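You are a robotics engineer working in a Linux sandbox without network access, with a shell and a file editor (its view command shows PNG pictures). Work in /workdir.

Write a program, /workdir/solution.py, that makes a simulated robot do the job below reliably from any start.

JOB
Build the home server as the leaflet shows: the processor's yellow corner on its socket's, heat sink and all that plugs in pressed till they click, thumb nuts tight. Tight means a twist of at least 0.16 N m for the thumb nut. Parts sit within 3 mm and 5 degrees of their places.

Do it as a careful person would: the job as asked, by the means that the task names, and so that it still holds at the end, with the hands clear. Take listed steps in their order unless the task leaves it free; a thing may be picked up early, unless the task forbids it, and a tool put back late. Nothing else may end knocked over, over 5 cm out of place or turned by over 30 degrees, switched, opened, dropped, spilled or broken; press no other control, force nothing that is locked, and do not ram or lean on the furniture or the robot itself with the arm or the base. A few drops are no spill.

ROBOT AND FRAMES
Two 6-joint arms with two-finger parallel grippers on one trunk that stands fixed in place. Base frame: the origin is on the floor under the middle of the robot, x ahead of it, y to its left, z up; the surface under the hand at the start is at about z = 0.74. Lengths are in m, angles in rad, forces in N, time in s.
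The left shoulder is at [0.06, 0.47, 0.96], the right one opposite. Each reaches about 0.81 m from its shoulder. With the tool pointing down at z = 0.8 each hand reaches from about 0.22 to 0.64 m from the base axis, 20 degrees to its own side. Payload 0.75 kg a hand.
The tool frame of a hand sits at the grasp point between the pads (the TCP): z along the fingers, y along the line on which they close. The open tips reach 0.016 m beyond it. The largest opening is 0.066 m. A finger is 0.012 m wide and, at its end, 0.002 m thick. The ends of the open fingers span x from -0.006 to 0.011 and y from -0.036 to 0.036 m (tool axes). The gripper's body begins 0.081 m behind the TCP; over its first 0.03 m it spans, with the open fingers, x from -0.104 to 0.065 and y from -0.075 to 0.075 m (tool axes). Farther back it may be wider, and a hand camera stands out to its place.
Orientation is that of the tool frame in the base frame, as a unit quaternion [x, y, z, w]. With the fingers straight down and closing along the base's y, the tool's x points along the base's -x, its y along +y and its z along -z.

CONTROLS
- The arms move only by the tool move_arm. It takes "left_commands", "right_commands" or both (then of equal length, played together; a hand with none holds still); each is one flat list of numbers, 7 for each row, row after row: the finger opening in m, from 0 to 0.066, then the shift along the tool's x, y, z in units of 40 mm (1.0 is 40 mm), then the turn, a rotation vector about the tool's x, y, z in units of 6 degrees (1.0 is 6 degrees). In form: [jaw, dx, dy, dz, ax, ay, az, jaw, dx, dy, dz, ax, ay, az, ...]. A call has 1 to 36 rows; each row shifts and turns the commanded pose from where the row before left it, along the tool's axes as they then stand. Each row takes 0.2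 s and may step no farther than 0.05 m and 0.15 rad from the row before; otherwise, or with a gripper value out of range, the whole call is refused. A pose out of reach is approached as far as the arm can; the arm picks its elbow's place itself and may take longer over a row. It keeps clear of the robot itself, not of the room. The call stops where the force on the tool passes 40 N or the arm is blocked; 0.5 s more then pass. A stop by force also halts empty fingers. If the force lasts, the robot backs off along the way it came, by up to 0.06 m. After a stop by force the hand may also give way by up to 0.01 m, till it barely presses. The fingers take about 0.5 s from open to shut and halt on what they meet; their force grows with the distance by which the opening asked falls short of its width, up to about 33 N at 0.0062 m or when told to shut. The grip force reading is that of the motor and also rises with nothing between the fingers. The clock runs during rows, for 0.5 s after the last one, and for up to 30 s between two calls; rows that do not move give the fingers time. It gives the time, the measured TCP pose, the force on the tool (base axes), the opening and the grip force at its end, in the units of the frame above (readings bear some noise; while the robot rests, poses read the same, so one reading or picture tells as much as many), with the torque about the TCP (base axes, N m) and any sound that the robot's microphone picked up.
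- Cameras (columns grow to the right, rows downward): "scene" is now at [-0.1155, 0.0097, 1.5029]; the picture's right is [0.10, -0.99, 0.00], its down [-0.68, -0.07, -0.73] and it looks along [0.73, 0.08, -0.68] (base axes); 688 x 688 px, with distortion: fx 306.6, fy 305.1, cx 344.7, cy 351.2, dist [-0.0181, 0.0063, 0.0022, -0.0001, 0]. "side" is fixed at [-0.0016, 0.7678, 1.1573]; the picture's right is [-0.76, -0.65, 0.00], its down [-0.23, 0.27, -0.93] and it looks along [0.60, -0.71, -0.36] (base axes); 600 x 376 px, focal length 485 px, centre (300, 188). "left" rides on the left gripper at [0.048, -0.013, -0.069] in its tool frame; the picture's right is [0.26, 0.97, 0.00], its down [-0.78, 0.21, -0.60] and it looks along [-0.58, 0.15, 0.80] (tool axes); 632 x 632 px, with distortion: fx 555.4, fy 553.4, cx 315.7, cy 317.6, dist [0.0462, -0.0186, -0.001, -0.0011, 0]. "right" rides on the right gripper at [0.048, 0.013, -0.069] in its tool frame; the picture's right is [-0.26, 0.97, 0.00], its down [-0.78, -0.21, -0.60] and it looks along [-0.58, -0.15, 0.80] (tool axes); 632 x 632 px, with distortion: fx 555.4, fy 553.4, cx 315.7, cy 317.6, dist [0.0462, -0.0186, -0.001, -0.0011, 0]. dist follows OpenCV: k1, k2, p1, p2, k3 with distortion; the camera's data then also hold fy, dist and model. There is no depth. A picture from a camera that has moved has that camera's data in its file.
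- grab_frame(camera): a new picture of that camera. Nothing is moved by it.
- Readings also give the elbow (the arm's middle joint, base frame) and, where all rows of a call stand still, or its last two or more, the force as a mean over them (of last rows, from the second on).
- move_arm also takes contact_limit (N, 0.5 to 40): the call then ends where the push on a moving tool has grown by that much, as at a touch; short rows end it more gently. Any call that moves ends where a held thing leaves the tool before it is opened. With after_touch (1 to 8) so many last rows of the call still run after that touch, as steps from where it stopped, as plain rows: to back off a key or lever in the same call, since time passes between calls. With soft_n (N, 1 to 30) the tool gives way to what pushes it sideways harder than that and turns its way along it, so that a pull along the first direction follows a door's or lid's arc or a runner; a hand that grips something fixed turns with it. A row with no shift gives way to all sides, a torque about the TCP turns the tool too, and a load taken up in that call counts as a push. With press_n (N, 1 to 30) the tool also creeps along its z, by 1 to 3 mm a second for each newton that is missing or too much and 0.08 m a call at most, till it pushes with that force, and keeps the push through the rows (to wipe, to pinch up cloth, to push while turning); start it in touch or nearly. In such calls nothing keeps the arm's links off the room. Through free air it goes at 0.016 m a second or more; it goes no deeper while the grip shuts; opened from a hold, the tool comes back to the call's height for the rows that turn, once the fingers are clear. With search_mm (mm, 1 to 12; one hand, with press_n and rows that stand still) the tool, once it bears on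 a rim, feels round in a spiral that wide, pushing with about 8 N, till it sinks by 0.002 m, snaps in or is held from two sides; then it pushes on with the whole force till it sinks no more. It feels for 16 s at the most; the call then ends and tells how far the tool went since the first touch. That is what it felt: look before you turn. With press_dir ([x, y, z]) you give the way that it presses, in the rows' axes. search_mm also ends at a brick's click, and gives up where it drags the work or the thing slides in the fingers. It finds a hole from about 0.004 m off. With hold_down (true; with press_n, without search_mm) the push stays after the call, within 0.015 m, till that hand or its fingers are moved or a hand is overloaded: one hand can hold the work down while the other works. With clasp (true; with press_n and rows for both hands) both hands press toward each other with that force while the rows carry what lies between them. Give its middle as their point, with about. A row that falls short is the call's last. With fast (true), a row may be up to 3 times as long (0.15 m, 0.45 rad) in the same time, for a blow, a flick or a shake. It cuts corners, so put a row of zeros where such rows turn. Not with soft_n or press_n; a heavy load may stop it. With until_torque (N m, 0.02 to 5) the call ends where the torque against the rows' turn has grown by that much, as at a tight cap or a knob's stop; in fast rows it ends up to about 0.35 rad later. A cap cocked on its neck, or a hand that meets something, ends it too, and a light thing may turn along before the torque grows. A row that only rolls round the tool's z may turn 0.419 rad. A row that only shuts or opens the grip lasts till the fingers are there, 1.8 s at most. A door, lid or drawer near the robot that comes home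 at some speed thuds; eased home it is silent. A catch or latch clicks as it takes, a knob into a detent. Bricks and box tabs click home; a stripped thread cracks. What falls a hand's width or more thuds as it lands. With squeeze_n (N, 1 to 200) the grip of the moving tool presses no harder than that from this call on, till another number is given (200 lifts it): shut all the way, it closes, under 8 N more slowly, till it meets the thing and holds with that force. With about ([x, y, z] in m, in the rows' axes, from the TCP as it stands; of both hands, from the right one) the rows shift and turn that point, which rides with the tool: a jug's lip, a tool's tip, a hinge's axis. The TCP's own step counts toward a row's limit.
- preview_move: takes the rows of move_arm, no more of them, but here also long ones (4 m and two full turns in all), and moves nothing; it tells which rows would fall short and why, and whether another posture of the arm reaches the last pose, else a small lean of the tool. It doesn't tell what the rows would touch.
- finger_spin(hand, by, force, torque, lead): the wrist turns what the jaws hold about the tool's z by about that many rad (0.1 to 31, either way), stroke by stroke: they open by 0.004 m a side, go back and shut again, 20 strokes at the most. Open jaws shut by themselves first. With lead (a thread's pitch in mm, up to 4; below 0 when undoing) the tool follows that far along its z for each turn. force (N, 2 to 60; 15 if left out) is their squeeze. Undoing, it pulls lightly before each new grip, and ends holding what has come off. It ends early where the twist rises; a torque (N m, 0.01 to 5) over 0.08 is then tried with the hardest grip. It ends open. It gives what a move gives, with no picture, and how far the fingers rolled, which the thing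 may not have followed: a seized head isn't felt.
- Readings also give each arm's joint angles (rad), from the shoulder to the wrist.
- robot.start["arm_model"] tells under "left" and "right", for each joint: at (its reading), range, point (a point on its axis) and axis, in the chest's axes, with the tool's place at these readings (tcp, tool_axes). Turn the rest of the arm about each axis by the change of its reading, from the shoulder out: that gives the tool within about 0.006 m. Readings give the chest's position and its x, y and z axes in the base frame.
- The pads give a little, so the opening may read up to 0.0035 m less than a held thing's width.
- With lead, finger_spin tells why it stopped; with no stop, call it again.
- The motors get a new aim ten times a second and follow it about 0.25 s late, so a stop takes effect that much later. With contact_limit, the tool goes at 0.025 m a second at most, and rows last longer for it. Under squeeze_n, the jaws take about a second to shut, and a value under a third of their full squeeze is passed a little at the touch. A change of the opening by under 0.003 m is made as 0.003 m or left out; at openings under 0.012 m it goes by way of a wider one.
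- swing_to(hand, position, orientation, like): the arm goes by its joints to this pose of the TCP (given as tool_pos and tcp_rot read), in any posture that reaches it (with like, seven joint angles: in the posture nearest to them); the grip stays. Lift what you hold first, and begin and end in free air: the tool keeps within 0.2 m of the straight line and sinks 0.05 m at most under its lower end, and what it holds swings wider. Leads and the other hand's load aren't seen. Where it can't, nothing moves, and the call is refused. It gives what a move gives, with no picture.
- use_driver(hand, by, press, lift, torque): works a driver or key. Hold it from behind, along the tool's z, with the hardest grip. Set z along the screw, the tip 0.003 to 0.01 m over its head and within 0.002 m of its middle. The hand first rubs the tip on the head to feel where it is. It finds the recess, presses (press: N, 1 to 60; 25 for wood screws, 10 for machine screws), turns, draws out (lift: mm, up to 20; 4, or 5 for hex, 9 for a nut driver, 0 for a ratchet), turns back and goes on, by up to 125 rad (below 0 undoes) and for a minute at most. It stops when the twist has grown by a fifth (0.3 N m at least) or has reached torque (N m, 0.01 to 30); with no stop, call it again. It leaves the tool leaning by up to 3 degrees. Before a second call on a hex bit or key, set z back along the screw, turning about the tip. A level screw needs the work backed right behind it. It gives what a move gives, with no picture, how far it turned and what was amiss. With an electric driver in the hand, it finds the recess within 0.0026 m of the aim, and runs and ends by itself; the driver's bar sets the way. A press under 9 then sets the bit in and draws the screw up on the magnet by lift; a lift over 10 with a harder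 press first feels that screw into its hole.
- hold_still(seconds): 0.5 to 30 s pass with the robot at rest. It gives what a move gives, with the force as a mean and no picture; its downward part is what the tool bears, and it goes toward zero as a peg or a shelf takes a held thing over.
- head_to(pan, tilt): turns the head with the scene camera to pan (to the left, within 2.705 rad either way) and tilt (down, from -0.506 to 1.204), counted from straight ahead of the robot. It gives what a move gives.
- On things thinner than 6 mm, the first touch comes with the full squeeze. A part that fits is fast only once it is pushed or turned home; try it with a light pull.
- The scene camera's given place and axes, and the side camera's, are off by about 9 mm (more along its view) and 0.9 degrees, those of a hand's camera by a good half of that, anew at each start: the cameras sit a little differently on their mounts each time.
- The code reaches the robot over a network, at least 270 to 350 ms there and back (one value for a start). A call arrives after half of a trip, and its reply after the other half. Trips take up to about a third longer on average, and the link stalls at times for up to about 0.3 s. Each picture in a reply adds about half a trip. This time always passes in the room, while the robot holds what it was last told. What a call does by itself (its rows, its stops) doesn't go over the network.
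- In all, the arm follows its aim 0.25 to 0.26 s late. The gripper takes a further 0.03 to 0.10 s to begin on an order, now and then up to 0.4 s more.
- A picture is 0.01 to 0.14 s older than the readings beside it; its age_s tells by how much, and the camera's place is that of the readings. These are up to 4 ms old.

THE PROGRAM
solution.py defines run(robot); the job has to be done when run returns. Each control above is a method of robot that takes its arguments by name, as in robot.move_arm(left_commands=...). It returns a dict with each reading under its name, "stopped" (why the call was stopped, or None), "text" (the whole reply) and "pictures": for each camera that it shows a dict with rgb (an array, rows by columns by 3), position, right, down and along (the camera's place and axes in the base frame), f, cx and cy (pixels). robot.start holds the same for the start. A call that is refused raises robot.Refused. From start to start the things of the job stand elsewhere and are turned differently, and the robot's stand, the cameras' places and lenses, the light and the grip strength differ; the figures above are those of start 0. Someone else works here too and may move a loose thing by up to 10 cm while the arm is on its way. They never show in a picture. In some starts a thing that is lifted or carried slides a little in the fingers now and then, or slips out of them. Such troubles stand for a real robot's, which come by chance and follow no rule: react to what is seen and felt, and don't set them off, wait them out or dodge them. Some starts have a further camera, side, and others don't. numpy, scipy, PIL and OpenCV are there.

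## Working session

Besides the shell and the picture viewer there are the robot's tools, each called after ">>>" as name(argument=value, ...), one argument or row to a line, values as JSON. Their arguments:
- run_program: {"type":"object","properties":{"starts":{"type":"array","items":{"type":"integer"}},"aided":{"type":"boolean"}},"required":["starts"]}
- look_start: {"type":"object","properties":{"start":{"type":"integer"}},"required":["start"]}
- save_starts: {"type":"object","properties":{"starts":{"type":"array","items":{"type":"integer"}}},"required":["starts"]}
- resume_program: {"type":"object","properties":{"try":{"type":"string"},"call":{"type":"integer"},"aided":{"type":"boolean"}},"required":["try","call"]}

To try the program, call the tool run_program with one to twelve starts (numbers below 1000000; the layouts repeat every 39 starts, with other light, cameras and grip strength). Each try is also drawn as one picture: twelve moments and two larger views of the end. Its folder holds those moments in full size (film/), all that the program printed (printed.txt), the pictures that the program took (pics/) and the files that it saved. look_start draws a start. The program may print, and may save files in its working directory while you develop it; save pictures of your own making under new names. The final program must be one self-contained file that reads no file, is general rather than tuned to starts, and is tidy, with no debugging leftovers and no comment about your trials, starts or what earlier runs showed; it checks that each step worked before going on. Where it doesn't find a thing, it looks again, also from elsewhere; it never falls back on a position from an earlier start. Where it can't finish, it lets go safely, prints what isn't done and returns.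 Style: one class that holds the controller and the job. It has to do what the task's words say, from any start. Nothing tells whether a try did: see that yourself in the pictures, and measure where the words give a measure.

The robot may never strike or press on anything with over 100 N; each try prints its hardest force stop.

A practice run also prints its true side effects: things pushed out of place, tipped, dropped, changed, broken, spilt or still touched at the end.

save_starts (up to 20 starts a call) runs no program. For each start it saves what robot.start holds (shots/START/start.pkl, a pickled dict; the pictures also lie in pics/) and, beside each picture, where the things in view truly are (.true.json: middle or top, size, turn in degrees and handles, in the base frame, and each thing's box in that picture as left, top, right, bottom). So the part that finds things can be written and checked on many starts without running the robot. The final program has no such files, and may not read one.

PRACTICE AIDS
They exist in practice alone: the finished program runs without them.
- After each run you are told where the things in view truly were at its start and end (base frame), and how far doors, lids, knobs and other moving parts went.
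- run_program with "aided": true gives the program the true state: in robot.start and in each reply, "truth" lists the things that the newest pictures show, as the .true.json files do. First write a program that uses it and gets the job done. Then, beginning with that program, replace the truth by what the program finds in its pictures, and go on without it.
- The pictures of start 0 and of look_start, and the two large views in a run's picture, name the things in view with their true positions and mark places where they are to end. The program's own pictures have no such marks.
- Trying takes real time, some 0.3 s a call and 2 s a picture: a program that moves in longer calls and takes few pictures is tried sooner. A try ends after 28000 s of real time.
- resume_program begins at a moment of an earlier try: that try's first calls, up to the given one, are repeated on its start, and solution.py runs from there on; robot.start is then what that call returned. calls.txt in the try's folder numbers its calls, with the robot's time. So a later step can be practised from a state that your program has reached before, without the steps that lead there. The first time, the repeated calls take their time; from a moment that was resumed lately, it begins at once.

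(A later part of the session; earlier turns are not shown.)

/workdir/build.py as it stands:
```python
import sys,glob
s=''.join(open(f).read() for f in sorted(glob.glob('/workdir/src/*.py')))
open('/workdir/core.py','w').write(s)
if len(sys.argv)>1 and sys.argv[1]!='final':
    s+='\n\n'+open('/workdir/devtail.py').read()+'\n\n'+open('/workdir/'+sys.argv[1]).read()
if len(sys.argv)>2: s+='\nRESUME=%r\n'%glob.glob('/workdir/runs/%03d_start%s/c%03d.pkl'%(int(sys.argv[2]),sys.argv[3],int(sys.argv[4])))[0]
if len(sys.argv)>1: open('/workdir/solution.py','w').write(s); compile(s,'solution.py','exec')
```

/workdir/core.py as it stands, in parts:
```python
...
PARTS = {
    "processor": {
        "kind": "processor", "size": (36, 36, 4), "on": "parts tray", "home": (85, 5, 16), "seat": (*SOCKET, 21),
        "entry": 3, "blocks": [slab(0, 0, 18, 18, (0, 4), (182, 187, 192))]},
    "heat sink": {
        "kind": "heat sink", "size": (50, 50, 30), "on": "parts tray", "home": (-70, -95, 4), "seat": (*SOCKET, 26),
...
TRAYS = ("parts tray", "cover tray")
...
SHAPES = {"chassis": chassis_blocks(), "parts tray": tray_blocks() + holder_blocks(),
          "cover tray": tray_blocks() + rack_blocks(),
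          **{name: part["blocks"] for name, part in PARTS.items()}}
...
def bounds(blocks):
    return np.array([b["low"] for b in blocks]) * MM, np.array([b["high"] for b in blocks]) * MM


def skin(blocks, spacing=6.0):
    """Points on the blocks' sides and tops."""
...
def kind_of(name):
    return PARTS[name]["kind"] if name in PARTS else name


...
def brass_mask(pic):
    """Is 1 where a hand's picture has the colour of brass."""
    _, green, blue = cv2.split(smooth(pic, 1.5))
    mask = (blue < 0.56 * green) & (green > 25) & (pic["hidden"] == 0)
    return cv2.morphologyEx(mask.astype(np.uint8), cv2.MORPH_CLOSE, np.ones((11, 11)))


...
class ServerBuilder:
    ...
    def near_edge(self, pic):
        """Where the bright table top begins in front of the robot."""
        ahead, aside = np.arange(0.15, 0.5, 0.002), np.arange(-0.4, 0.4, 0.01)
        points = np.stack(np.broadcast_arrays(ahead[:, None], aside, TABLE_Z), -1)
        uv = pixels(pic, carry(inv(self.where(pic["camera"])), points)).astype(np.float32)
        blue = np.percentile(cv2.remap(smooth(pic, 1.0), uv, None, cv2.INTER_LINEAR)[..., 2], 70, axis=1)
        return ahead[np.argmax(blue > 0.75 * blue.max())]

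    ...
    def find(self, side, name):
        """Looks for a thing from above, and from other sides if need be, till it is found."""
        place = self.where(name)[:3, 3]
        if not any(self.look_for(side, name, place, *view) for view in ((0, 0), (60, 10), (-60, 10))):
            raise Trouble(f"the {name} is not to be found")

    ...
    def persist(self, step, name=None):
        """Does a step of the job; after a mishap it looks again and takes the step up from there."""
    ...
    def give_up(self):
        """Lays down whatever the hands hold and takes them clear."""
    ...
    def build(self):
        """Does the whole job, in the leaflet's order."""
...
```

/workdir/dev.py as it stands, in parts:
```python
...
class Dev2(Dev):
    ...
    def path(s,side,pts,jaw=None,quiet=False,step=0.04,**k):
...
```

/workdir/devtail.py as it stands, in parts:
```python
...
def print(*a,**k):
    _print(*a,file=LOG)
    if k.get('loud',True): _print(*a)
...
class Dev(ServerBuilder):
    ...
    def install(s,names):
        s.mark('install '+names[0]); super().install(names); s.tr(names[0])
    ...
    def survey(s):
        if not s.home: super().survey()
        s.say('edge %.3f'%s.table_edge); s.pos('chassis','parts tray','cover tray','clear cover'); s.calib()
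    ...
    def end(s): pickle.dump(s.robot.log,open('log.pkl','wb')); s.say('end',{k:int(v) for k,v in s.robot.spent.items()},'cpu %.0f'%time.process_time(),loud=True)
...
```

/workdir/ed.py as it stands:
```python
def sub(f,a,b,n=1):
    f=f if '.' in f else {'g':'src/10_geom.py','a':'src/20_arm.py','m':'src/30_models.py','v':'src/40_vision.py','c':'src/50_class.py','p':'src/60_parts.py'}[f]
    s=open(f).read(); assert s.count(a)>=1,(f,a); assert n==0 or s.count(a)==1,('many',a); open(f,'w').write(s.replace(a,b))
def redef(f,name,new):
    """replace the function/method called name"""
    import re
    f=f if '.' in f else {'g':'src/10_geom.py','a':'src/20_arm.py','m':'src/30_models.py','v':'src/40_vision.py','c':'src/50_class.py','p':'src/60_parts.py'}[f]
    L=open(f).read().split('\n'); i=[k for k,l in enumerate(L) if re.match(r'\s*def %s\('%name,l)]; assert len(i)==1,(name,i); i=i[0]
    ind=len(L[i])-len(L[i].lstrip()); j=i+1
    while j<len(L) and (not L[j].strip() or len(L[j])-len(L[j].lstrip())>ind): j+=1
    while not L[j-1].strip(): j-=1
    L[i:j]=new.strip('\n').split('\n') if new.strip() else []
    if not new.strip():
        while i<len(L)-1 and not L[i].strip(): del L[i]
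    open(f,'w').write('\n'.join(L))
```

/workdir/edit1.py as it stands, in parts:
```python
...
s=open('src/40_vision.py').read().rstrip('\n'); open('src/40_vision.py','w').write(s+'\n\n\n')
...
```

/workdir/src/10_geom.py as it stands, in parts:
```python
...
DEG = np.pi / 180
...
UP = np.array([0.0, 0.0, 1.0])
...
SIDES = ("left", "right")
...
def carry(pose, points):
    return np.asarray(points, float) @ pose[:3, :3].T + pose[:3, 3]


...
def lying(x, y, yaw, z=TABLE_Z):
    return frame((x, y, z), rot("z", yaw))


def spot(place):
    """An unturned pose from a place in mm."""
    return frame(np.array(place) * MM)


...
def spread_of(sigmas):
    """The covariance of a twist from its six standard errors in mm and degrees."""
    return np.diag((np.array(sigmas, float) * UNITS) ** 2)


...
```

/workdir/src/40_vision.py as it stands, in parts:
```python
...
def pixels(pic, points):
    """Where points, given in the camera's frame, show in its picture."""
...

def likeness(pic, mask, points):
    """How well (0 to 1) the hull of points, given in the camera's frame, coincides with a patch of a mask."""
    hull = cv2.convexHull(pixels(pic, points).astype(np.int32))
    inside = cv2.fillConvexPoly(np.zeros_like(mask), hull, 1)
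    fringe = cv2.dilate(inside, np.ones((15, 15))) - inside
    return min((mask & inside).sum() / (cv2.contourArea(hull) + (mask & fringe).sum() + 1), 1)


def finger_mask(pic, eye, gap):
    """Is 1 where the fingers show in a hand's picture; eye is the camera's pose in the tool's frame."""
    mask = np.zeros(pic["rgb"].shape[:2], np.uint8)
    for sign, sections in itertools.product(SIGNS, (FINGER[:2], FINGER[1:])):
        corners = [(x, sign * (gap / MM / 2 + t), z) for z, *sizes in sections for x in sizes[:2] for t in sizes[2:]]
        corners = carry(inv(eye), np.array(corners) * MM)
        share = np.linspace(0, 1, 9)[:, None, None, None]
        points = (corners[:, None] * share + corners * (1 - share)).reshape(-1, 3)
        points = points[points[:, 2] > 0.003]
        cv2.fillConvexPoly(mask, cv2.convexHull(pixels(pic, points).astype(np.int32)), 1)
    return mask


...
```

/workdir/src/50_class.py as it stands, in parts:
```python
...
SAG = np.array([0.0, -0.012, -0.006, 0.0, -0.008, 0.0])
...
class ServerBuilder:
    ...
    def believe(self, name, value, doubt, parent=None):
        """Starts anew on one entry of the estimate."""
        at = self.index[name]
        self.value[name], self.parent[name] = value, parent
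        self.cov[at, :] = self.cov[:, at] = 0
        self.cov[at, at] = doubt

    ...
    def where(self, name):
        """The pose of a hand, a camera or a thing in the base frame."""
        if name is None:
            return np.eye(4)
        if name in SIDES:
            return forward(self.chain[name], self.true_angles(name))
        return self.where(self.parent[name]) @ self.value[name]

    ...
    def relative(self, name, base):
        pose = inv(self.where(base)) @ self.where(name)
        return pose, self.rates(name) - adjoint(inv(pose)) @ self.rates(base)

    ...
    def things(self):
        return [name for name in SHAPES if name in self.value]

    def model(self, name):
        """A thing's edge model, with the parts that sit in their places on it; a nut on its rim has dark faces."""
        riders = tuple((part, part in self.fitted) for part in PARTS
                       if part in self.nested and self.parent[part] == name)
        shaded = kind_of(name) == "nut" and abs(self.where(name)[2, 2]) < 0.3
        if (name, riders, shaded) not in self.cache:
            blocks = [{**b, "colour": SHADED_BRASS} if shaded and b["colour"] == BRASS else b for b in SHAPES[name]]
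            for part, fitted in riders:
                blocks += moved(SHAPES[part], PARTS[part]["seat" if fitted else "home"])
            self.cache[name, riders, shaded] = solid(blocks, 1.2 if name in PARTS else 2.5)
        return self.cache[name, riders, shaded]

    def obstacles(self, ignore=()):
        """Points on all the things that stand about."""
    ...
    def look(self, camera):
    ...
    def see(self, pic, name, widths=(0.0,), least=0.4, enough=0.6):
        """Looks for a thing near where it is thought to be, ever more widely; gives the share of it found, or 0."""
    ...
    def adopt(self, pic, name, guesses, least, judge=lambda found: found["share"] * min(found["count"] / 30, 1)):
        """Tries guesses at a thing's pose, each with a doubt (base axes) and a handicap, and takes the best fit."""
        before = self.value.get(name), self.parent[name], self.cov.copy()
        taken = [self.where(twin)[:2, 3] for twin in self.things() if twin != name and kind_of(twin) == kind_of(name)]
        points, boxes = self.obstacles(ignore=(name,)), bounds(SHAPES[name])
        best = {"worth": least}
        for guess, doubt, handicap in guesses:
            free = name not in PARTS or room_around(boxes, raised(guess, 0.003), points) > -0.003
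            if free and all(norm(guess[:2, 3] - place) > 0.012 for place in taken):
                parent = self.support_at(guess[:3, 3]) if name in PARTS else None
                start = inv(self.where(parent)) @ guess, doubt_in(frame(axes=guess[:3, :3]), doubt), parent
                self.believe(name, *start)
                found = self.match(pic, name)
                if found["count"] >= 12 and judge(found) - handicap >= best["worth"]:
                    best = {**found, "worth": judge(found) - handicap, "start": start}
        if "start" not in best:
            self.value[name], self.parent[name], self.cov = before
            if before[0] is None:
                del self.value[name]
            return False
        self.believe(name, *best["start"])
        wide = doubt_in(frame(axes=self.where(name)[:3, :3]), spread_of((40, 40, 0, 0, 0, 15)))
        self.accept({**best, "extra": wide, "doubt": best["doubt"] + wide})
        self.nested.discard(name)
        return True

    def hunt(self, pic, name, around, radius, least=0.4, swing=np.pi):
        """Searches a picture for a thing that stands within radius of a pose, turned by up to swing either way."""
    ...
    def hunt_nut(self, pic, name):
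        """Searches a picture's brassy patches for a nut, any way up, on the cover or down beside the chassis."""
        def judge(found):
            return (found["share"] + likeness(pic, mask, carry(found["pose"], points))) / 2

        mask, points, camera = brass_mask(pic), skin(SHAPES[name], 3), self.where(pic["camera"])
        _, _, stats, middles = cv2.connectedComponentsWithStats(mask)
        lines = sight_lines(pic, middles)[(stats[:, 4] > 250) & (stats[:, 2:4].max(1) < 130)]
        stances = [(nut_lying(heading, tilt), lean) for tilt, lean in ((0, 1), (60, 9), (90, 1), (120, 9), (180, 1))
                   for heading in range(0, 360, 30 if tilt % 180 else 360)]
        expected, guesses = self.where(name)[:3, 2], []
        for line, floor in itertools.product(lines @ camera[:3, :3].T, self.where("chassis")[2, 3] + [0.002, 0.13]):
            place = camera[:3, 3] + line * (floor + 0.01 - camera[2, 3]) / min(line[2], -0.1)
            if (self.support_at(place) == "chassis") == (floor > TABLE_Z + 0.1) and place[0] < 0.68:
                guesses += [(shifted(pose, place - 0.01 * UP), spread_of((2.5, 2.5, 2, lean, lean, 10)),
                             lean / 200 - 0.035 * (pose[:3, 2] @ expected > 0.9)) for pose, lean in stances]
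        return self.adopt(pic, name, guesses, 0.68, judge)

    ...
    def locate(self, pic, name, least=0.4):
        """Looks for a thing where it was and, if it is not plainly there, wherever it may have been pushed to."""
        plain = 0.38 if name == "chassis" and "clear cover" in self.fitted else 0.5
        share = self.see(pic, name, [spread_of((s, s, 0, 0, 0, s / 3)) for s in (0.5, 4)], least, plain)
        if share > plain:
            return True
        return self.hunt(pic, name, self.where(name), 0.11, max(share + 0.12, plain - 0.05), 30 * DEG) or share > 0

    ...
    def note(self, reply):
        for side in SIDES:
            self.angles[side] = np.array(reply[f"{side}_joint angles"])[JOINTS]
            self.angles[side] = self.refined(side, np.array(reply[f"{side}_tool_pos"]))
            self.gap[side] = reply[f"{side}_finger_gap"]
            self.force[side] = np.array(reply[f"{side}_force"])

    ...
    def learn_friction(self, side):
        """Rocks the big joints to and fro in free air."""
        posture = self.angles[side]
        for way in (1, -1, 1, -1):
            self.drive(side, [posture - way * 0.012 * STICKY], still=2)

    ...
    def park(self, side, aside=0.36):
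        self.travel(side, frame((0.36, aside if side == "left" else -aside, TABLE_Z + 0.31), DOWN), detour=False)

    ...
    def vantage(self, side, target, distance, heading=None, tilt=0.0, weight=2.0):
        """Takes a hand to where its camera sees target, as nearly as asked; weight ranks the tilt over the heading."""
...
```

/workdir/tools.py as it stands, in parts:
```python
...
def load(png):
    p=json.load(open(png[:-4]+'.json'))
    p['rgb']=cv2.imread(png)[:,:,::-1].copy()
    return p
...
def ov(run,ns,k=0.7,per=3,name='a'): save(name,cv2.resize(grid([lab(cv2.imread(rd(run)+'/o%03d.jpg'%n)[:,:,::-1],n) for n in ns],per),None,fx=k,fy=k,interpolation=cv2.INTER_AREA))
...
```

View /workdir/runs/049_start296/film.png

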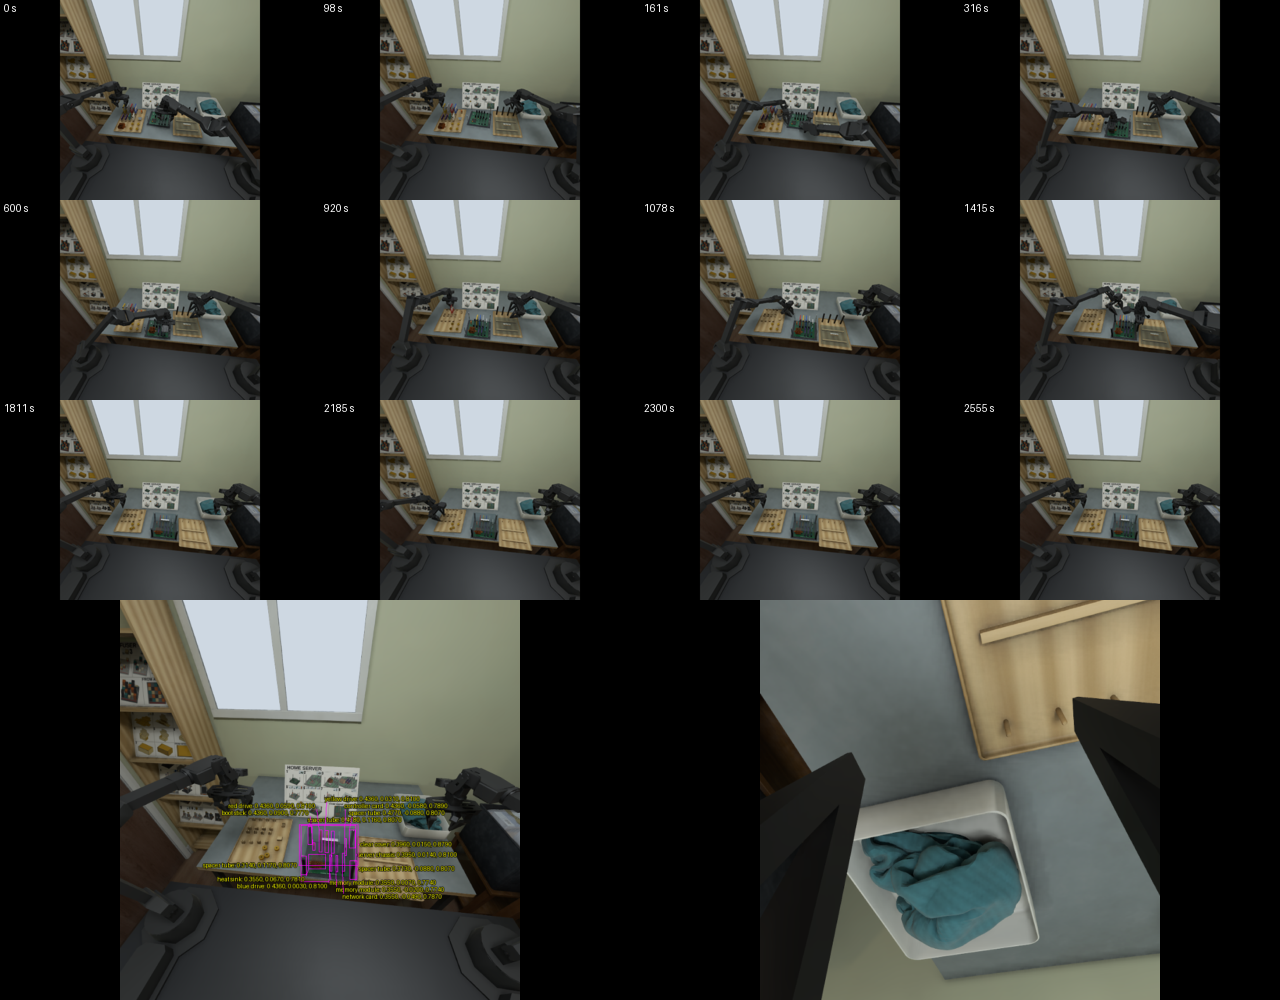

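```bash
cd /workdir && cat > sheet.py <<'EOF'
import sys,glob,cv2,numpy as np,os,re
def sheet(run,lo,hi,per=4,size=400,out='v/a.png',only=None):
    fs=sorted(glob.glob(f'/workdir/runs/{run}/pics/*.png'),key=lambda f:int(os.path.basename(f).split('_')[0]))
    fs=[f for f in fs if lo<=int(os.path.basename(f).split('_')[0])<=hi and (not only or only in f)]
    ims=[]
    for f in fs:
        im=cv2.resize(cv2.imread(f),(size,size),interpolation=cv2.INTER_AREA); im=(255*(im/255.)**0.7).astype(np.uint8)
        cv2.putText(im,os.path.basename(f)[:-4],(4,16),0,0.55,(0,0,255),2); ims.append(im)
    while len(ims)%per: ims.append(np.zeros_like(ims[0]))
    cv2.imwrite('/workdir/'+out,np.vstack([np.hstack(ims[i:i+per]) for i in range(0,len(ims),per)]))
if __name__=='__main__': sheet(sys.argv[1],*map(int,sys.argv[2:]))
EOF
ls runs/049_start296/pics | grep png | sort -n | awk -F_ '$1>660 && $1<790' | tr '\n' ' '; echo; sed -n '675,745p' runs/049_start296/calls.txt | awk '{printf "%s:%s:%s ",$1,$2,substr($4,1,1)}'
```

```text
667_left.png 668_left.png 673_left.png 684_left.png 689_left.png 694_left.png 699_left.png 703_right.png 711_left.png 712_right.png 713_left.png 719_right.png 720_left.png 731_right.png 732_left.png 736_left.png 739_left.png 754_scene.png 756_left.png 758_left.png 760_left.png 762_left.png 765_right.png 767_right.png 770_left.png 772_left.png 775_right.png 778_right.png 781_left.png 783_left.png 785_left.png 
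675:1516.8:m 676:1519.1:m 677:1519.5:g 678:1526.9:m 679:1531.2:m 680:1531.6:g 681:1534.3:m 682:1535.8:m 683:1537.4:m 684:1538.9:m 685:1540.4:m 686:1541.8:m 687:1543.3:m 688:1545.0:m 689:1546.2:m 690:1547.5:m 691:1548.8:m 692:1550.9:m 693:1552.2:m 694:1555.2:m 695:1555.5:g 696:1559.5:m 697:1559.9:g 698:1577.9:m 699:1578.3:g 700:1581.5:m 701:1581.8:g 702:1600.5:m 703:1600.9:g 704:1604.2:m 705:1607.4:m 706:1607.8:g 707:1612.0:m 708:1612.3:g 709:1615.6:m 710:1618.3:m 711:1618.7:g 712:1622.3:m 713:1622.6:g 714:1627.1:m 715:1629.9:m 716:1630.2:g 717:1644.8:m 718:1645.2:g 719:1648.0:m 720:1650.7:m 721:1651.1:g 722:1655.2:m 723:1655.5:g 724:1664.5:m 725:1665.0:g 726:1670.6:m 727:1672.7:m 728:1673.9:m 729:1678.2:m 730:1679.9:m 731:1680.3:g 732:1684.1:m 733:1684.4:g 734:1698.4:m 735:1698.8:g 736:1701.7:m 737:1702.0:g 738:1718.0:m 739:1718.4:g 740:1721.6:m 741:1724.9:m 742:1725.3:g 743:1730.4:m 744:1730.8:g 745:1734.2:m 
```

```bash
cd /workdir && python3 sheet.py 049_start296 719 785 4 400
```

```text
(no output)
```

View /workdir/v/a.png

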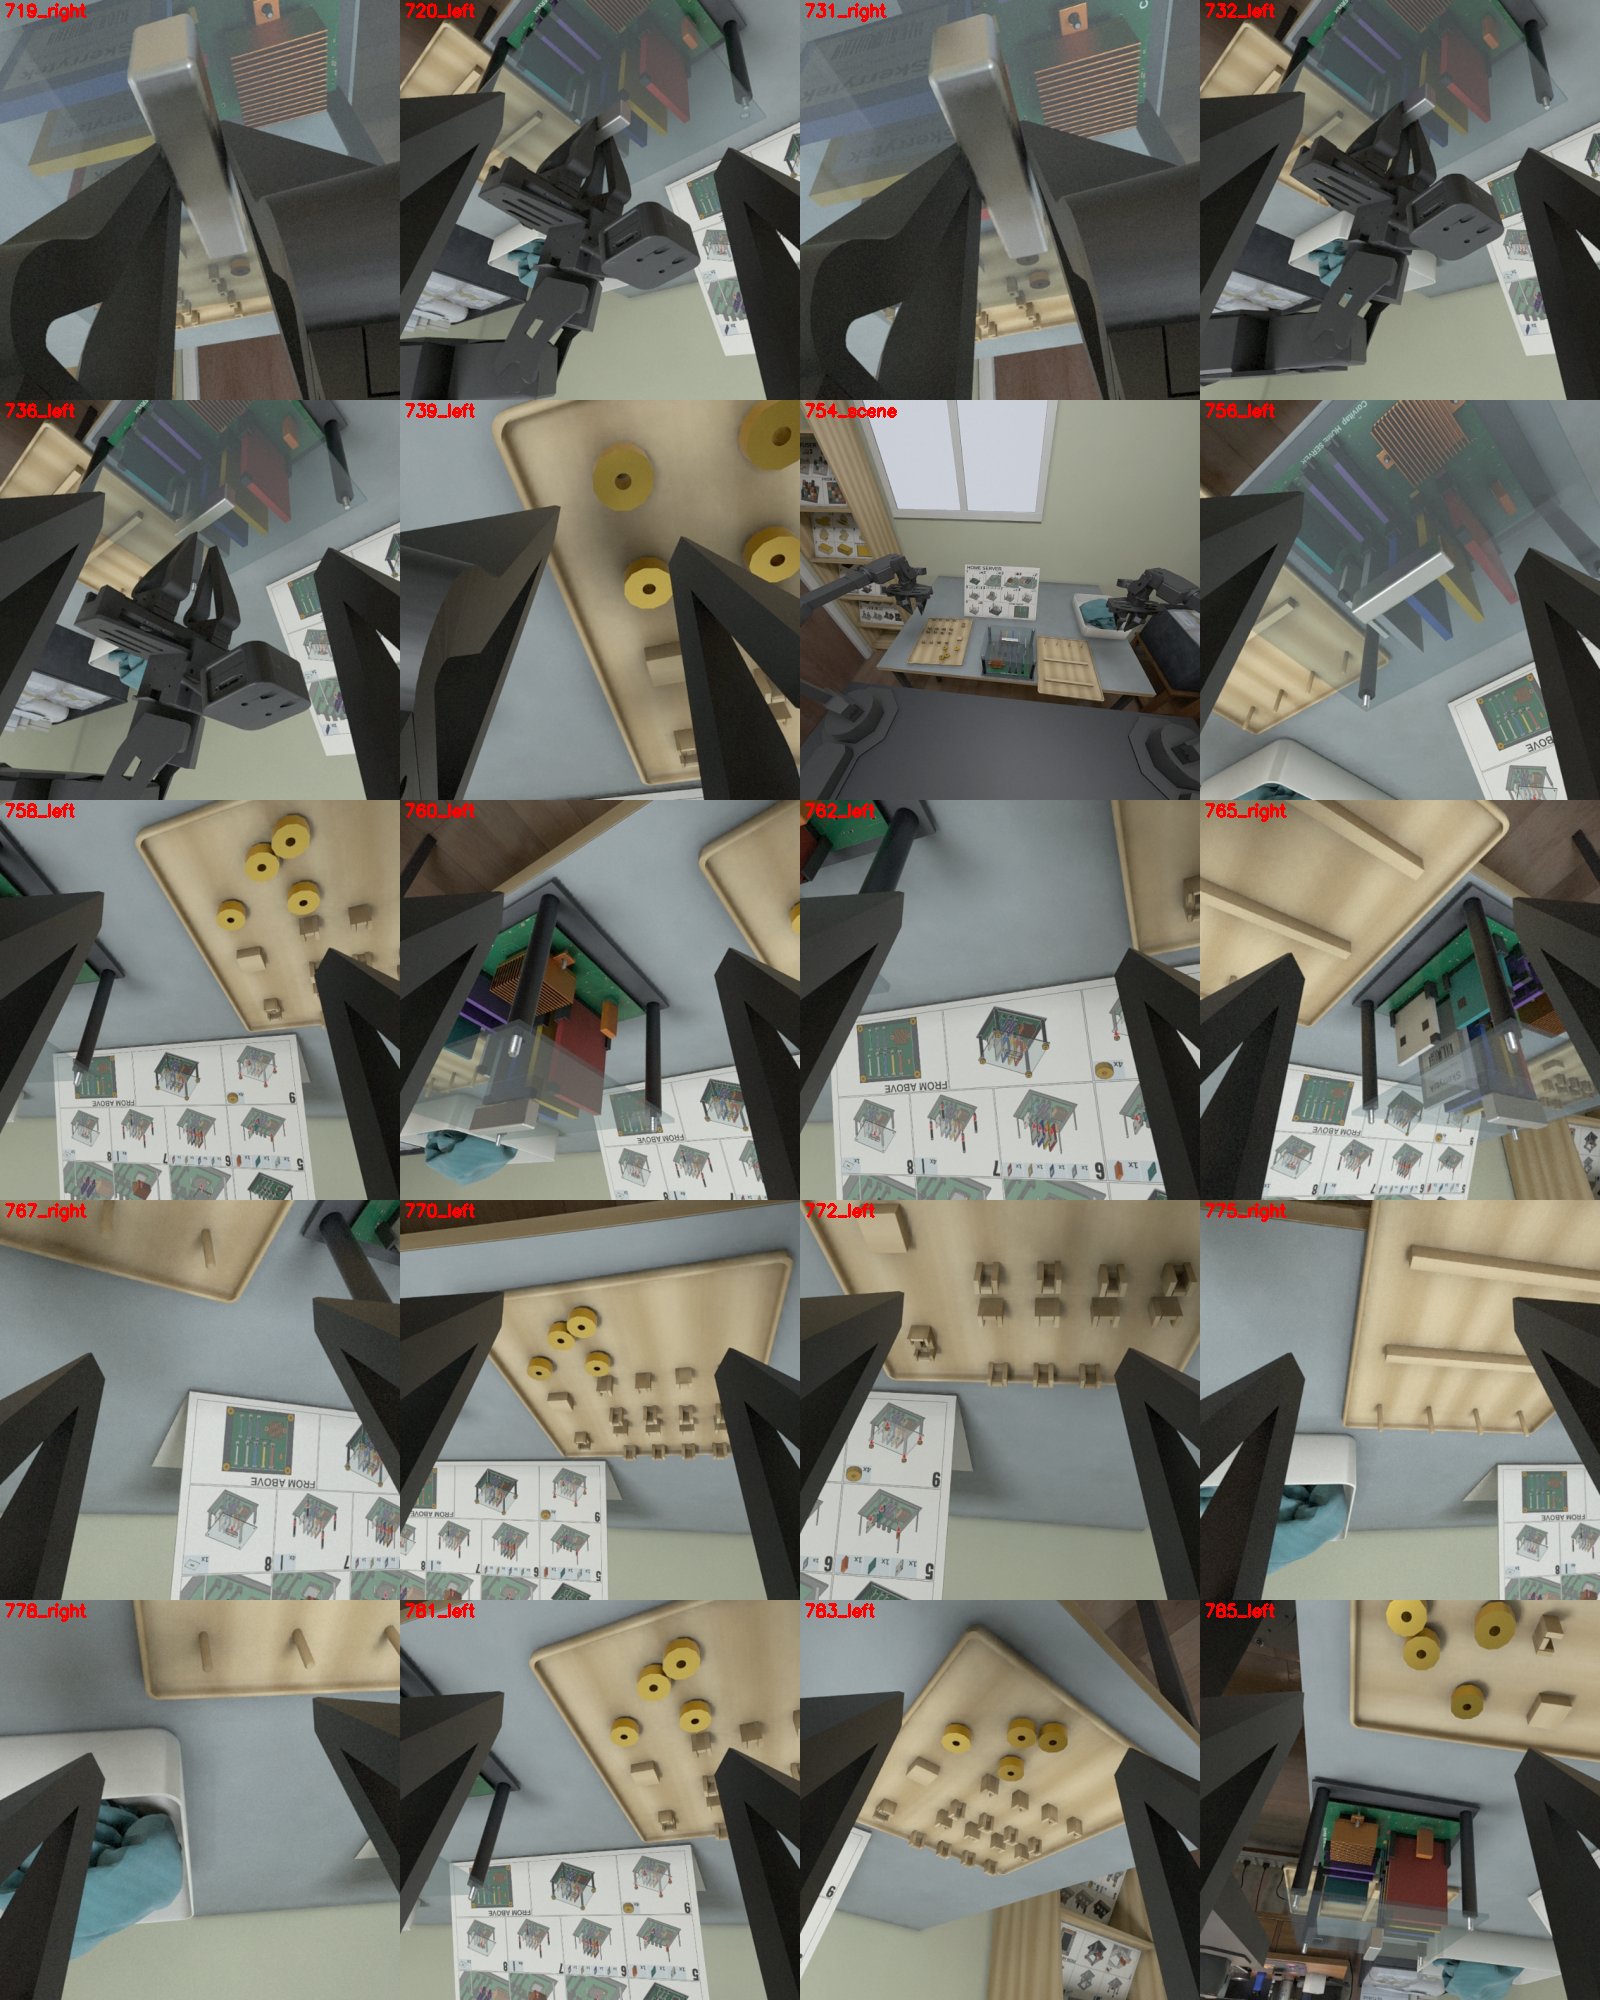

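```bash
cd /workdir && python3 - <<'EOF'
import cv2,numpy as np,core
for f in ('758_left','770_left','781_left','783_left','785_left'):
    rgb=cv2.imread(f'runs/049_start296/pics/{f}.png')[:,:,::-1].copy()
    pic={'rgb':rgb,'hidden':np.zeros(rgb.shape[:2],np.uint8)}
    m=core.brass_mask(pic); n,_,st,mid=cv2.connectedComponentsWithStats(m)
    print(f,[(tuple(int(v) for v in s[2:5]),tuple(int(v) for v in c)) for s,c in zip(st[1:],mid[1:]) if s[4]>250])
EOF
sed -n 80,140p devtail.py; cat e14.py; cat tools.py | head -40
```

```text
758_left [((103, 107, 6187), (438, 75)), ((52, 55, 2329), (478, 154)), ((46, 49, 1851), (365, 181))]
770_left [((79, 69, 3421), (272, 202)), ((40, 42, 1385), (312, 258)), ((40, 38, 1229), (221, 265))]
781_left [((101, 101, 5734), (424, 109)), ((50, 53, 2180), (465, 183)), ((45, 47, 1755), (354, 208))]
783_left [((96, 55, 3982), (374, 213)), ((48, 48, 1827), (247, 218)), ((42, 40, 1411), (332, 265)), ((67, 64, 1370), (513, 508))]
785_left [((86, 111, 6363), (338, 51)), ((67, 78, 4083), (465, 38)), ((27, 25, 431), (557, 36)), ((51, 56, 2353), (421, 159)), ((48, 18, 482), (560, 156)), ((94, 87, 5210), (245, 376)), ((78, 57, 1681), (355, 380)), ((59, 72, 2357), (124, 525)), ((54, 18, 503), (178, 563))]
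    def install(s,names):
        s.mark('install '+names[0]); super().install(names); s.tr(names[0])
    def tidy_up(s): s.mark('tidy'); super().tidy_up()
    def regroup(s,name): s.say('REGROUP',name,loud=True); s.mark('regroup'); super().regroup(name)
    def survey(s):
        if not s.home: super().survey()
        s.say('edge %.3f'%s.table_edge); s.pos('chassis','parts tray','cover tray','clear cover'); s.calib()
    def sits(s,camera,name):
        r=super().sits(camera,name); s.say('SITS',name,r,s.rel(name)); return r
    def sight(s,side,name):
        r=super().sight(side,name); s.say('SIGHT %.2f'%r,name,s.rel(name)); return r
    def screw_down(s,side,name): s.mark('screw '+name); super().screw_down(side,name)
    def roll(s,side,opening,angle,*a,**k):
        r=super().roll(side,opening,angle,*a,**k)
        s.say(' roll jaw %.0f to %.2f q6 %.3f Mz %.2f gap %.1f'%(opening*1e3,angle,s.angles[side][5],r[side+'_moment'][2],s.gap[side]*1e3),'stop' if r['stopped'] else ''); return r
    def twist_of(s,side,name,a):
        r=super().twist_of(side,name,a); s.say('TWIST %.2f'%r,name); return r
    def pos(s,*names):
        for n in names: T=s.where(n); s.say('POS',n,mm(T[:3,3]),'yaw %.1f tilt %.1f'%(yaw_of(T)/DEG,np.arccos(min(T[2,2],1))/DEG))
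    def calib(s):
        for side in SIDES:
            sd=np.sqrt(np.diag(s.cov)); s.say(side,'joints',s.value[side+' joints']/DEG,'sd',np.round(sd[s.index[side+' joints']]/DEG,2).tolist(),'eye',mm(s.value[side+' camera'][:3,3]))
    def rel(s,name): return mm(untwist(inv(s.goal_of(name))@s.where(name)))
    def tr(s,name):
        T=s.robot.truth or []; ch=[t for t in T if t['name']=='server chassis']
        for t in T:
            if t['name'] in name and ch: s.say('   truth',t['name'],t['yaw'],t['tilt'],'in chassis',mm(carry(inv(lying(*ch[0]['centre'][:2],ch[0]['yaw']*DEG)),t['centre'])))
    def end(s): pickle.dump(s.robot.log,open('log.pkl','wb')); s.say('end',{k:int(v) for k,v in s.robot.spent.items()},'cpu %.0f'%time.process_time(),loud=True)
def run(robot):
    print(time.ctime(),loud=False); d=Dev(robot)
    try: experiment(d)
    except Exception: print(traceback.format_exc())
    d.end()
DROPPED=set(); RNG=np.random.default_rng(int(time.time()*1000)%100000)
class Dev(Dev):
    def fetch(s,side,name,support,place):
        super().fetch(side,name,support,place)
        if kind_of(name)=='nut' and name not in DROPPED and side=='left':
            DROPPED.add(name); tool=s.where(side)
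            for _ in range(20):
                h,t=RNG.uniform(0.02,0.09),RNG.uniform(-50,50)*DEG
                goal=raised(tool,h)@frame(axes=rot('y',t))
                if s.merit(side,[goal],s.clearance(side,s.obstacles()))>1: s.travel(side,goal); break
            s.set_jaw(side,0.04); s.set_jaw(side,0)
            raise Trouble('dropped on purpose %.0f %.0f'%(h*1e3,t/DEG))
def experiment(d): d.build()
import numpy as np, cv2, json, pickle, glob, os
def load(png):
    p=json.load(open(png[:-4]+'.json'))
    p['rgb']=cv2.imread(png)[:,:,::-1].copy()
    return p
def camT(p):
    Rm=np.c_[p['right'],p['down'],p['along']]
    u,_,vt=np.linalg.svd(Rm)
    T=np.eye(4); T[:3,:3]=u@vt; T[:3,3]=p['position']; return T
def proj(p,P,T=None):
    T=camT(p) if T is None else T
    Q=(np.asarray(P,float)-T[:3,3])@T[:3,:3]
    x=Q[...,0]/Q[...,2]; y=Q[...,1]/Q[...,2]
    k1,k2,p1,p2,k3=p.get('dist',[0]*5)
    r2=x*x+y*y; s=1+r2*(k1+r2*(k2+r2*k3))
    xd=x*s+2*p1*x*y+p2*(r2+2*x*x); yd=y*s+p1*(r2+2*y*y)+2*p2*x*y
    return np.stack([p['f']*xd+p['cx'],p.get('fy',p['f'])*yd+p['cy']],-1)
def rays(p,uv):
    K=np.array([[p['f'],0,p['cx']],[0,p.get('fy',p['f']),p['cy']],[0,0,1]])
    n=cv2.undistortPoints(np.asarray(uv,float).reshape(-1,1,2),K,np.array(p.get('dist',[0]*5),float)).reshape(-1,2)
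    return np.c_[n,np.ones(len(n))]
def onplane(p,uv,z,T=None):
    T=camT(p) if T is None else T
    d=rays(p,uv)@T[:3,:3].T
    return T[:3,3]+d*((z-T[2,3])/d[:,2])[:,None]
def top(p,z,x0,x1,y0,y1,res,T=None):
    xs=np.arange(x1,x0,-res); ys=np.arange(y1,y0,-res)
    X,Y=np.meshgrid(xs,ys,indexing='ij')
    uv=proj(p,np.stack([X,Y,np.full_like(X,z)],-1),T).astype(np.float32)
    return cv2.remap(p['rgb'],uv[...,0],uv[...,1],cv2.INTER_CUBIC)
def save(name,rgb): cv2.imwrite('/workdir/v/'+name+'.png',np.ascontiguousarray(rgb[:,:,::-1]))
def grid(ims,n):
    h=max(i.shape[0] for i in ims); w=max(i.shape[1] for i in ims)
    ims=[np.pad(i,((0,h-i.shape[0]),(0,w-i.shape[1]),(0,0))) for i in ims]
    while len(ims)%n: ims.append(np.zeros_like(ims[0]))
    return np.vstack([np.hstack(ims[i:i+n]) for i in range(0,len(ims),n)])
def rd(run): return glob.glob('/workdir/runs/%03d_start%s'%(run if isinstance(run,tuple) else (run,'*')))[0]
def ov(run,ns,k=0.7,per=3,name='a'): save(name,cv2.resize(grid([lab(cv2.imread(rd(run)+'/o%03d.jpg'%n)[:,:,::-1],n) for n in ns],per),None,fx=k,fy=k,interpolation=cv2.INTER_AREA))
def pk(run,n):
    pic,st,T=pickle.load(open(rd(run)+f'/p{n:03d}.pkl','rb'))
```

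```bash
cd /workdir && python3 - <<'EOF'
from ed import sub
sub('src/40_vision.py','''def likeness(pic, mask, points):
    """How well (0 to 1) the hull of points, given in the camera's frame, coincides with a patch of a mask."""
    hull = cv2.convexHull(pixels(pic, points).astype(np.int32))
''','''def hull_of(pic, points):
    return cv2.convexHull(pixels(pic, points).astype(np.int32))


def likeness(pic, mask, points):
    """How well (0 to 1) the hull of points, given in the camera's frame, coincides with a patch of a mask."""
    hull = hull_of(pic, points)
''')
sub('src/40_vision.py','''        points = points[points[:, 2] > 0.003]
        cv2.fillConvexPoly(mask, cv2.convexHull(pixels(pic, points).astype(np.int32)), 1)
''','''        cv2.fillConvexPoly(mask, hull_of(pic, points[points[:, 2] > 0.003]), 1)
''')
sub('src/50_class.py','''    def model(self, name):
''','''    def twins_of(self, name):
        return [twin for twin in self.things() if twin != name and kind_of(twin) == kind_of(name)]

    def model(self, name):
''')
sub('src/50_class.py','''        taken = [self.where(twin)[:2, 3] for twin in self.things() if twin != name and kind_of(twin) == kind_of(name)]
        points, boxes = self.obstacles(ignore=(name,)), bounds(SHAPES[name])
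''','''        taken = [self.where(twin)[:2, 3] for twin in self.twins_of(name)]
        points, boxes = self.obstacles(ignore=(name, *self.twins_of(name))), bounds(SHAPES[name])
''')
sub('src/50_class.py','''        mask, points, camera = brass_mask(pic), skin(SHAPES[name], 3), self.where(pic["camera"])
        _, _, stats, middles = cv2.connectedComponentsWithStats(mask)
''','''        mask, points = brass_mask(pic), skin(SHAPES[name], 3)
        # Nuts that touch make a single patch, so the other nuts are found first and wiped out of it.
        for twin in self.twins_of(name):
            if twin not in self.fitted:
                self.see(pic, twin, [spread_of((s, s, 0, 0, 0, 0)) for s in (0.5, 4)], 0.5)
            hull = hull_of(pic, carry(self.relative(twin, pic["camera"])[0], points))
            cv2.polylines(cv2.fillConvexPoly(mask, hull, 0), [hull], True, 0, 5)
        _, _, stats, middles = cv2.connectedComponentsWithStats(mask)
''')
sub('src/50_class.py','''        expected, guesses = self.where(name)[:3, 2], []
''','''        camera, expected, guesses = self.where(pic["camera"]), self.where(name)[:3, 2], []
''')
s=open('devtail.py').read()
s=s.replace("    def tidy_up(s):","""    def build(s):
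        todo=[n for n in PARTS if n not in s.fitted]
        try:
            s.survey()
            while todo: s.persist(lambda: s.install(todo),todo[0]); todo.pop(0)
            s.persist(s.tidy_up)
            for side in SIDES: s.park(side)
            print('The server is built.')
        except (Trouble,s.robot.Refused) as t: s.give_up(); print('Stopped',t,todo)
    def tidy_up(s):""")
open('devtail.py','w').write(s)
EOF
cat > e15.py <<'EOF'
def run(robot):
    class R:
        Refused=robot.Refused; start=pickle.load(open('/workdir/shots/296/start.pkl','rb'))
        def __getattr__(s,k): return getattr(robot,k)
    d=Dev(R()); d.note(robot.start); d.asked=dict(d.angles); d.aim={x:d.angles[x]+SAG for x in SIDES}
    try:
        d.fitted=set(list(PARTS)[:-4]); d.nested=set(PARTS)-{'clear cover'}
        d.parent.update({n:'chassis' if n in d.fitted else p['on'] for n,p in PARTS.items()})
        pic=d.look('scene')
        for n,at in (('chassis',(0.395,0.014)),('parts tray',(0.485,0.36)),('cover tray',(0.37,-0.26))):
            d.parent[n]=None; print(n,d.hunt(pic,n,lying(*at,-np.pi/2),0.1,0.2,0.3))
        for n,p in PARTS.items(): d.believe(n,spot(p['seat' if n in d.fitted else 'home']),spread_of((0.4,0.4,0.2,0.2,0.2,0.4)),d.parent[n])
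        for side,tray,inward in zip(SIDES,TRAYS,(-DEG,DEG)):
            for distance,heading,tilt in ((0.34,20,0),(0.25,-80,0),(0.25,110,0),(0.25,30,35)):
                if d.vantage(side,d.where(tray)[:3,3]+0.03*UP,distance,heading*inward,tilt*DEG): d.locate(d.look(side),tray)
            d.find(side,'chassis'); d.learn_friction(side); d.park(side)
        d.table_edge=d.near_edge(pic); d.home={n:d.where(n) for n in ('chassis',*TRAYS)}
        d.build()
    except Exception: print(traceback.format_exc())
    d.end()
EOF
python3 build.py e15.py && echo built
```

```text
built
```

>>> save_starts(
  starts=[296],
)

```text
shots/296: start.pkl, pics/000_scene.true.json, pics/000_right.true.json, pics/000_left.true.json, pics/000_side.true.json
```

>>> resume_program(
  try="049_start296",
  call=694,
  aided=true,
)

```text
start 296: the program ran to its end; ended at 2587 s after 412 calls; force stops 0; side effects: none; picture: runs/051_start296/film.png
truly, at the start (base frame, m): server chassis middle [0.517, 0.072, 0.81], turned -94.0 degrees; processor middle [0.492, 0.277, 0.758], turned -87.0 degrees; spacer tube middle [0.603, -0.105, 0.803], turned -90.0 degrees; spacer tube middle [0.603, -0.165, 0.803], turned -90.0 degrees; spacer tube middle [0.603, -0.225, 0.803], turned -90.0 degrees; spacer tube middle [0.603, -0.285, 0.803], turned -90.0 degrees; clear cover middle [0.455, -0.195, 0.771], turned -90.0 degrees; heat sink middle [0.384, 0.427, 0.759], turned -87.0 degrees; memory module middle [0.483, 0.457, 0.762], turned -87.0 degrees; memory module middle [0.485, 0.417, 0.762], turned -87.0 degrees; boot stick middle [0.587, 0.281, 0.765], turned -87.0 degrees; network card middle [0.487, 0.377, 0.775], turned -87.0 degrees; controller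 card middle [0.489, 0.337, 0.777], turned -87.0 degrees; red drive middle [0.582, 0.381, 0.797], turned -87.0 degrees; yellow drive middle [0.578, 0.461, 0.797], turned -87.0 degrees; blue drive middle [0.584, 0.341, 0.797], turned -87.0 degrees
truly, at the end (base frame, m): server chassis middle [0.395, 0.014, 0.81], turned -91.0 degrees; processor middle [0.355, 0.067, 0.763], turned -91.0 degrees; spacer tube middle [0.478, 0.115, 0.807], turned -44.0 degrees; spacer tube middle [0.476, -0.088, 0.807], turned -114.0 degrees; spacer tube middle [0.314, 0.117, 0.807], turned 60.0 degrees; spacer tube middle [0.312, -0.087, 0.807], turned -18.0 degrees; clear cover middle [0.394, 0.014, 0.879], turned 89.0 degrees; heat sink middle [0.355, 0.067, 0.781], turned -90.0 degrees; memory module middle [0.355, 0.007, 0.774], turned -91.0 degrees; memory module middle [0.355, -0.02, 0.774], turned -91.0 degrees; boot stick middle [0.436, 0.09, 0.777], turned -91.0 degrees; network card middle [0.355, -0.049, 0.787], turned -91.0 degrees; controller card middle [0.435, -0.058, 0.789], turned -90.0 degrees; red drive middle [0.436, 0.059, 0.81], turned -90.0 degrees; yellow drive middle [0.436, 0.031, 0.81], turned -90.0 degrees; blue drive middle [0.436, 0.003, 0.81], turned -91.0 degrees
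chassis True
parts tray True
cover tray True
Setback: the far right thumb nut is not where it was.
[33 t1654 r63] REGROUP far right thumb nut
The server is built.
[412 t2587 r721] end {'grab_frame': 37, 'move_arm': 593} cpu 92
```

```bash
cd /workdir && grep -E "NUT|GRIP|TWIST|SITS|thumb nut share|Setback" runs/051_start296/dev.txt | cut -c1-170 | head -50; python3 -c "
from tools import *
import glob
ns=sorted(int(f[-7:-4]) for f in glob.glob('runs/051_start296/o*.jpg')); print(len(ns))
ov((51,296),[12,15,16,17,18,ns[-1]],0.7,3)"
```

```text
[31 t1649 r60] GRIP left far right thumb nut merit 0.94 [ 0.0  0.0 19.0] tilt 0 take 0 put 0
[31 t1649 r60] GRIP right far right thumb nut merit -9.00 [ 0.0  0.0 19.0] tilt 0 take 0 put 0
[31 t1649 r61] GRIP left far right thumb nut merit 0.94 [ 0.0  0.0 19.0] tilt 0 take 0 put 0
[33 t1654 r63]  pic 12 left  far right thumb nut share 0.03 count 2 move [-0.0 -0.2 -0.0  0.0 -0.0 -0.0]
[33 t1654 r63]  pic 12 left  far right thumb nut share 0.04 count 4 move [ 1.1 -0.1  0.0 -0.0 -0.0  0.0]
Setback: the far right thumb nut is not where it was.
[42 t1677 r85] NUT 15 far right thumb nut True parts tray [381.5 309.3 742.3] tilt 0 head 168
[44 t1685 r93] NUT 16 far right thumb nut True parts tray [381.2 308.7 742.6] tilt 0 head 141
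[44 t1685 r99] GRIP left far right thumb nut merit -1.13 [ 0.0  0.0 19.0] tilt 0 take 0 put 0
[44 t1685 r100] GRIP right far right thumb nut merit -9.00 [ 0.0  0.0 19.0] tilt 0 take 0 put 0
[44 t1685 r105] GRIP left far right thumb nut merit -1.13 [ 0.0  0.0 19.0] tilt 0 take 0 put 0
[46 t1708 r112]  pic 17 left  far right thumb nut share 0.74 count 70 move [-1.1  0.4  1.3  0.1  0.1 -0.1]
[56 t1733 r124]  pic 18 left  far right thumb nut share 0.29 count 18 move [-0.2  1.3 -0.6 -0.1 -0.1 -0.0]
[56 t1733 r125]  pic 18 left  far right thumb nut share 0.76 count 47 move [-0.4  1.1 -1.5 -3.9 -2.2  0.0]
[56 t1733 r125]  pic 18 left  far right thumb nut share 0.76 count 48 move [-0.3  1.1 -1.5 -4.2 -2.4  0.0]
[65 t1752 r137] GRIP right far right thumb nut merit 0.76 [ 0.0  0.0 19.0] tilt 0 take 0 put 0
[67 t1758 r140]  pic 19 right far right thumb nut share 0.90 count 84 move [ 1.1 -0.9  0.1 -0.0  0.0  0.0]
[81 t1785 r155]  pic 21 right far right thumb nut share 0.70 count 44 move [ 0.3  0.2 -0.4 -0.1 -0.0  0.0]
[81 t1785 r156]  pic 21 right far right thumb nut share 0.69 count 43 move [ 0.3  0.2 -0.4 -0.3  0.1  0.0]
[81 t1785 r156]  pic 21 right far right thumb nut share 0.69 count 43 move [ 0.2  0.2 -0.4 -0.3  0.2  0.0]
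[87 t1795 r160]  pic 22 right far right thumb nut share 0.70 count 45 move [-0.0 -0.0 -0.1  0.0 -0.0 -0.0]
[87 t1795 r161]  pic 22 right far right thumb nut share 0.69 count 43 move [-0.0 -0.1 -0.3  0.1 -0.1 -0.0]
[87 t1795 r161]  pic 22 right far right thumb nut share 0.68 count 43 move [-0.0 -0.1 -0.3  0.2 -0.2 -0.0]
[141 t1944 r295] TWIST 0.45 far right thumb nut
[144 t1947 r298]  pic 24 left  far right thumb nut share 0.72 count 83 move [-0.0  0.1 -1.0 -0.4 -0.3 -0.0]
[144 t1947 r298] SITS far right thumb nut True [-0.0  0.1 -0.9 -0.3 -0.3  0.0]
[144 t1947 r298] GRIP left near right thumb nut merit 0.94 [ 0.0  0.0 19.0] tilt 0 take 0 put 0
[144 t1947 r299] GRIP right near right thumb nut merit -9.00 [ 0.0  0.0 19.0] tilt 0 take 0 put 0
[145 t1952 r301] GRIP left near right thumb nut merit 0.94 [ 0.0  0.0 19.0] tilt 0 take 0 put 0
[147 t1956 r303]  pic 25 left  near right thumb nut share 0.71 count 66 move [-0.0  0.2 -0.0 -0.0  0.0  0.0]
[155 t1976 r312]  pic 26 left  near right thumb nut share 0.64 count 42 move [ 0.6  1.1  0.7  0.1 -0.1 -0.0]
[155 t1976 r312]  pic 26 left  near right thumb nut share 0.65 count 42 move [ 0.7  1.3  0.5  0.4 -0.3 -0.0]
[155 t1976 r312]  pic 26 left  near right thumb nut share 0.64 count 41 move [ 0.7  1.3  0.5  0.5 -0.3 -0.0]
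[160 t1987 r321] GRIP right near right thumb nut merit 0.94 [ 0.0  0.0 19.0] tilt 0 take 0 put 0
[162 t1994 r324]  pic 27 right near right thumb nut share 0.87 count 81 move [-0.1 -0.2  0.0  0.0  0.0  0.0]
[176 t2018 r339]  pic 29 right near right thumb nut share 0.86 count 53 move [-1.2 -0.1  0.4  0.0  0.0 -0.0]
[176 t2018 r339]  pic 29 right near right thumb nut share 0.82 count 51 move [-1.4 -0.0  0.2  0.0  0.2 -0.0]
[176 t2018 r339]  pic 29 right near right thumb nut share 0.84 count 51 move [-1.4 -0.0  0.1  0.0  0.2 -0.0]
[180 t2025 r343]  pic 30 right near right thumb nut share 0.87 count 54 move [-0.1  0.0 -0.1  0.0  0.0  0.0]
[180 t2025 r343]  pic 30 right near right thumb nut share 0.88 count 54 move [-0.3  0.0 -0.3  0.0  0.3 -0.0]
[180 t2025 r344]  pic 30 right near right thumb nut share 0.88 count 54 move [-0.3  0.0 -0.3  0.0  0.3 -0.0]
[226 t2159 r437] TWIST 0.22 near right thumb nut
[233 t2169 r443] TWIST 0.40 near right thumb nut
[236 t2172 r446]  pic 33 left  near right thumb nut share 0.63 count 72 move [ 0.1 -0.1 -1.0 -0.1  0.3 -0.0]
[236 t2172 r446] SITS near right thumb nut True [ 0.1 -0.1 -0.9 -0.1  0.3  0.0]
[236 t2172 r447] GRIP left near left thumb nut merit 0.95 [ 0.0  0.0 19.0] tilt 0 take 0 put 0
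[237 t2177 r449] GRIP left near left thumb nut merit 0.95 [ 0.0  0.0 19.0] tilt 0 take 0 put 0
[239 t2182 r451]  pic 34 left  near left thumb nut share 0.71 count 67 move [ 0.0  0.1 -0.0 -0.0 -0.0  0.0]
[253 t2208 r463]  pic 36 left  near left thumb nut share 0.77 count 49 move [ 0.7  0.9  0.8  0.1 -0.1 -0.0]
[253 t2208 r463]  pic 36 left  near left thumb nut share 0.80 count 52 move [ 0.7  1.0  0.7  0.4 -0.3  0.0]
48
```

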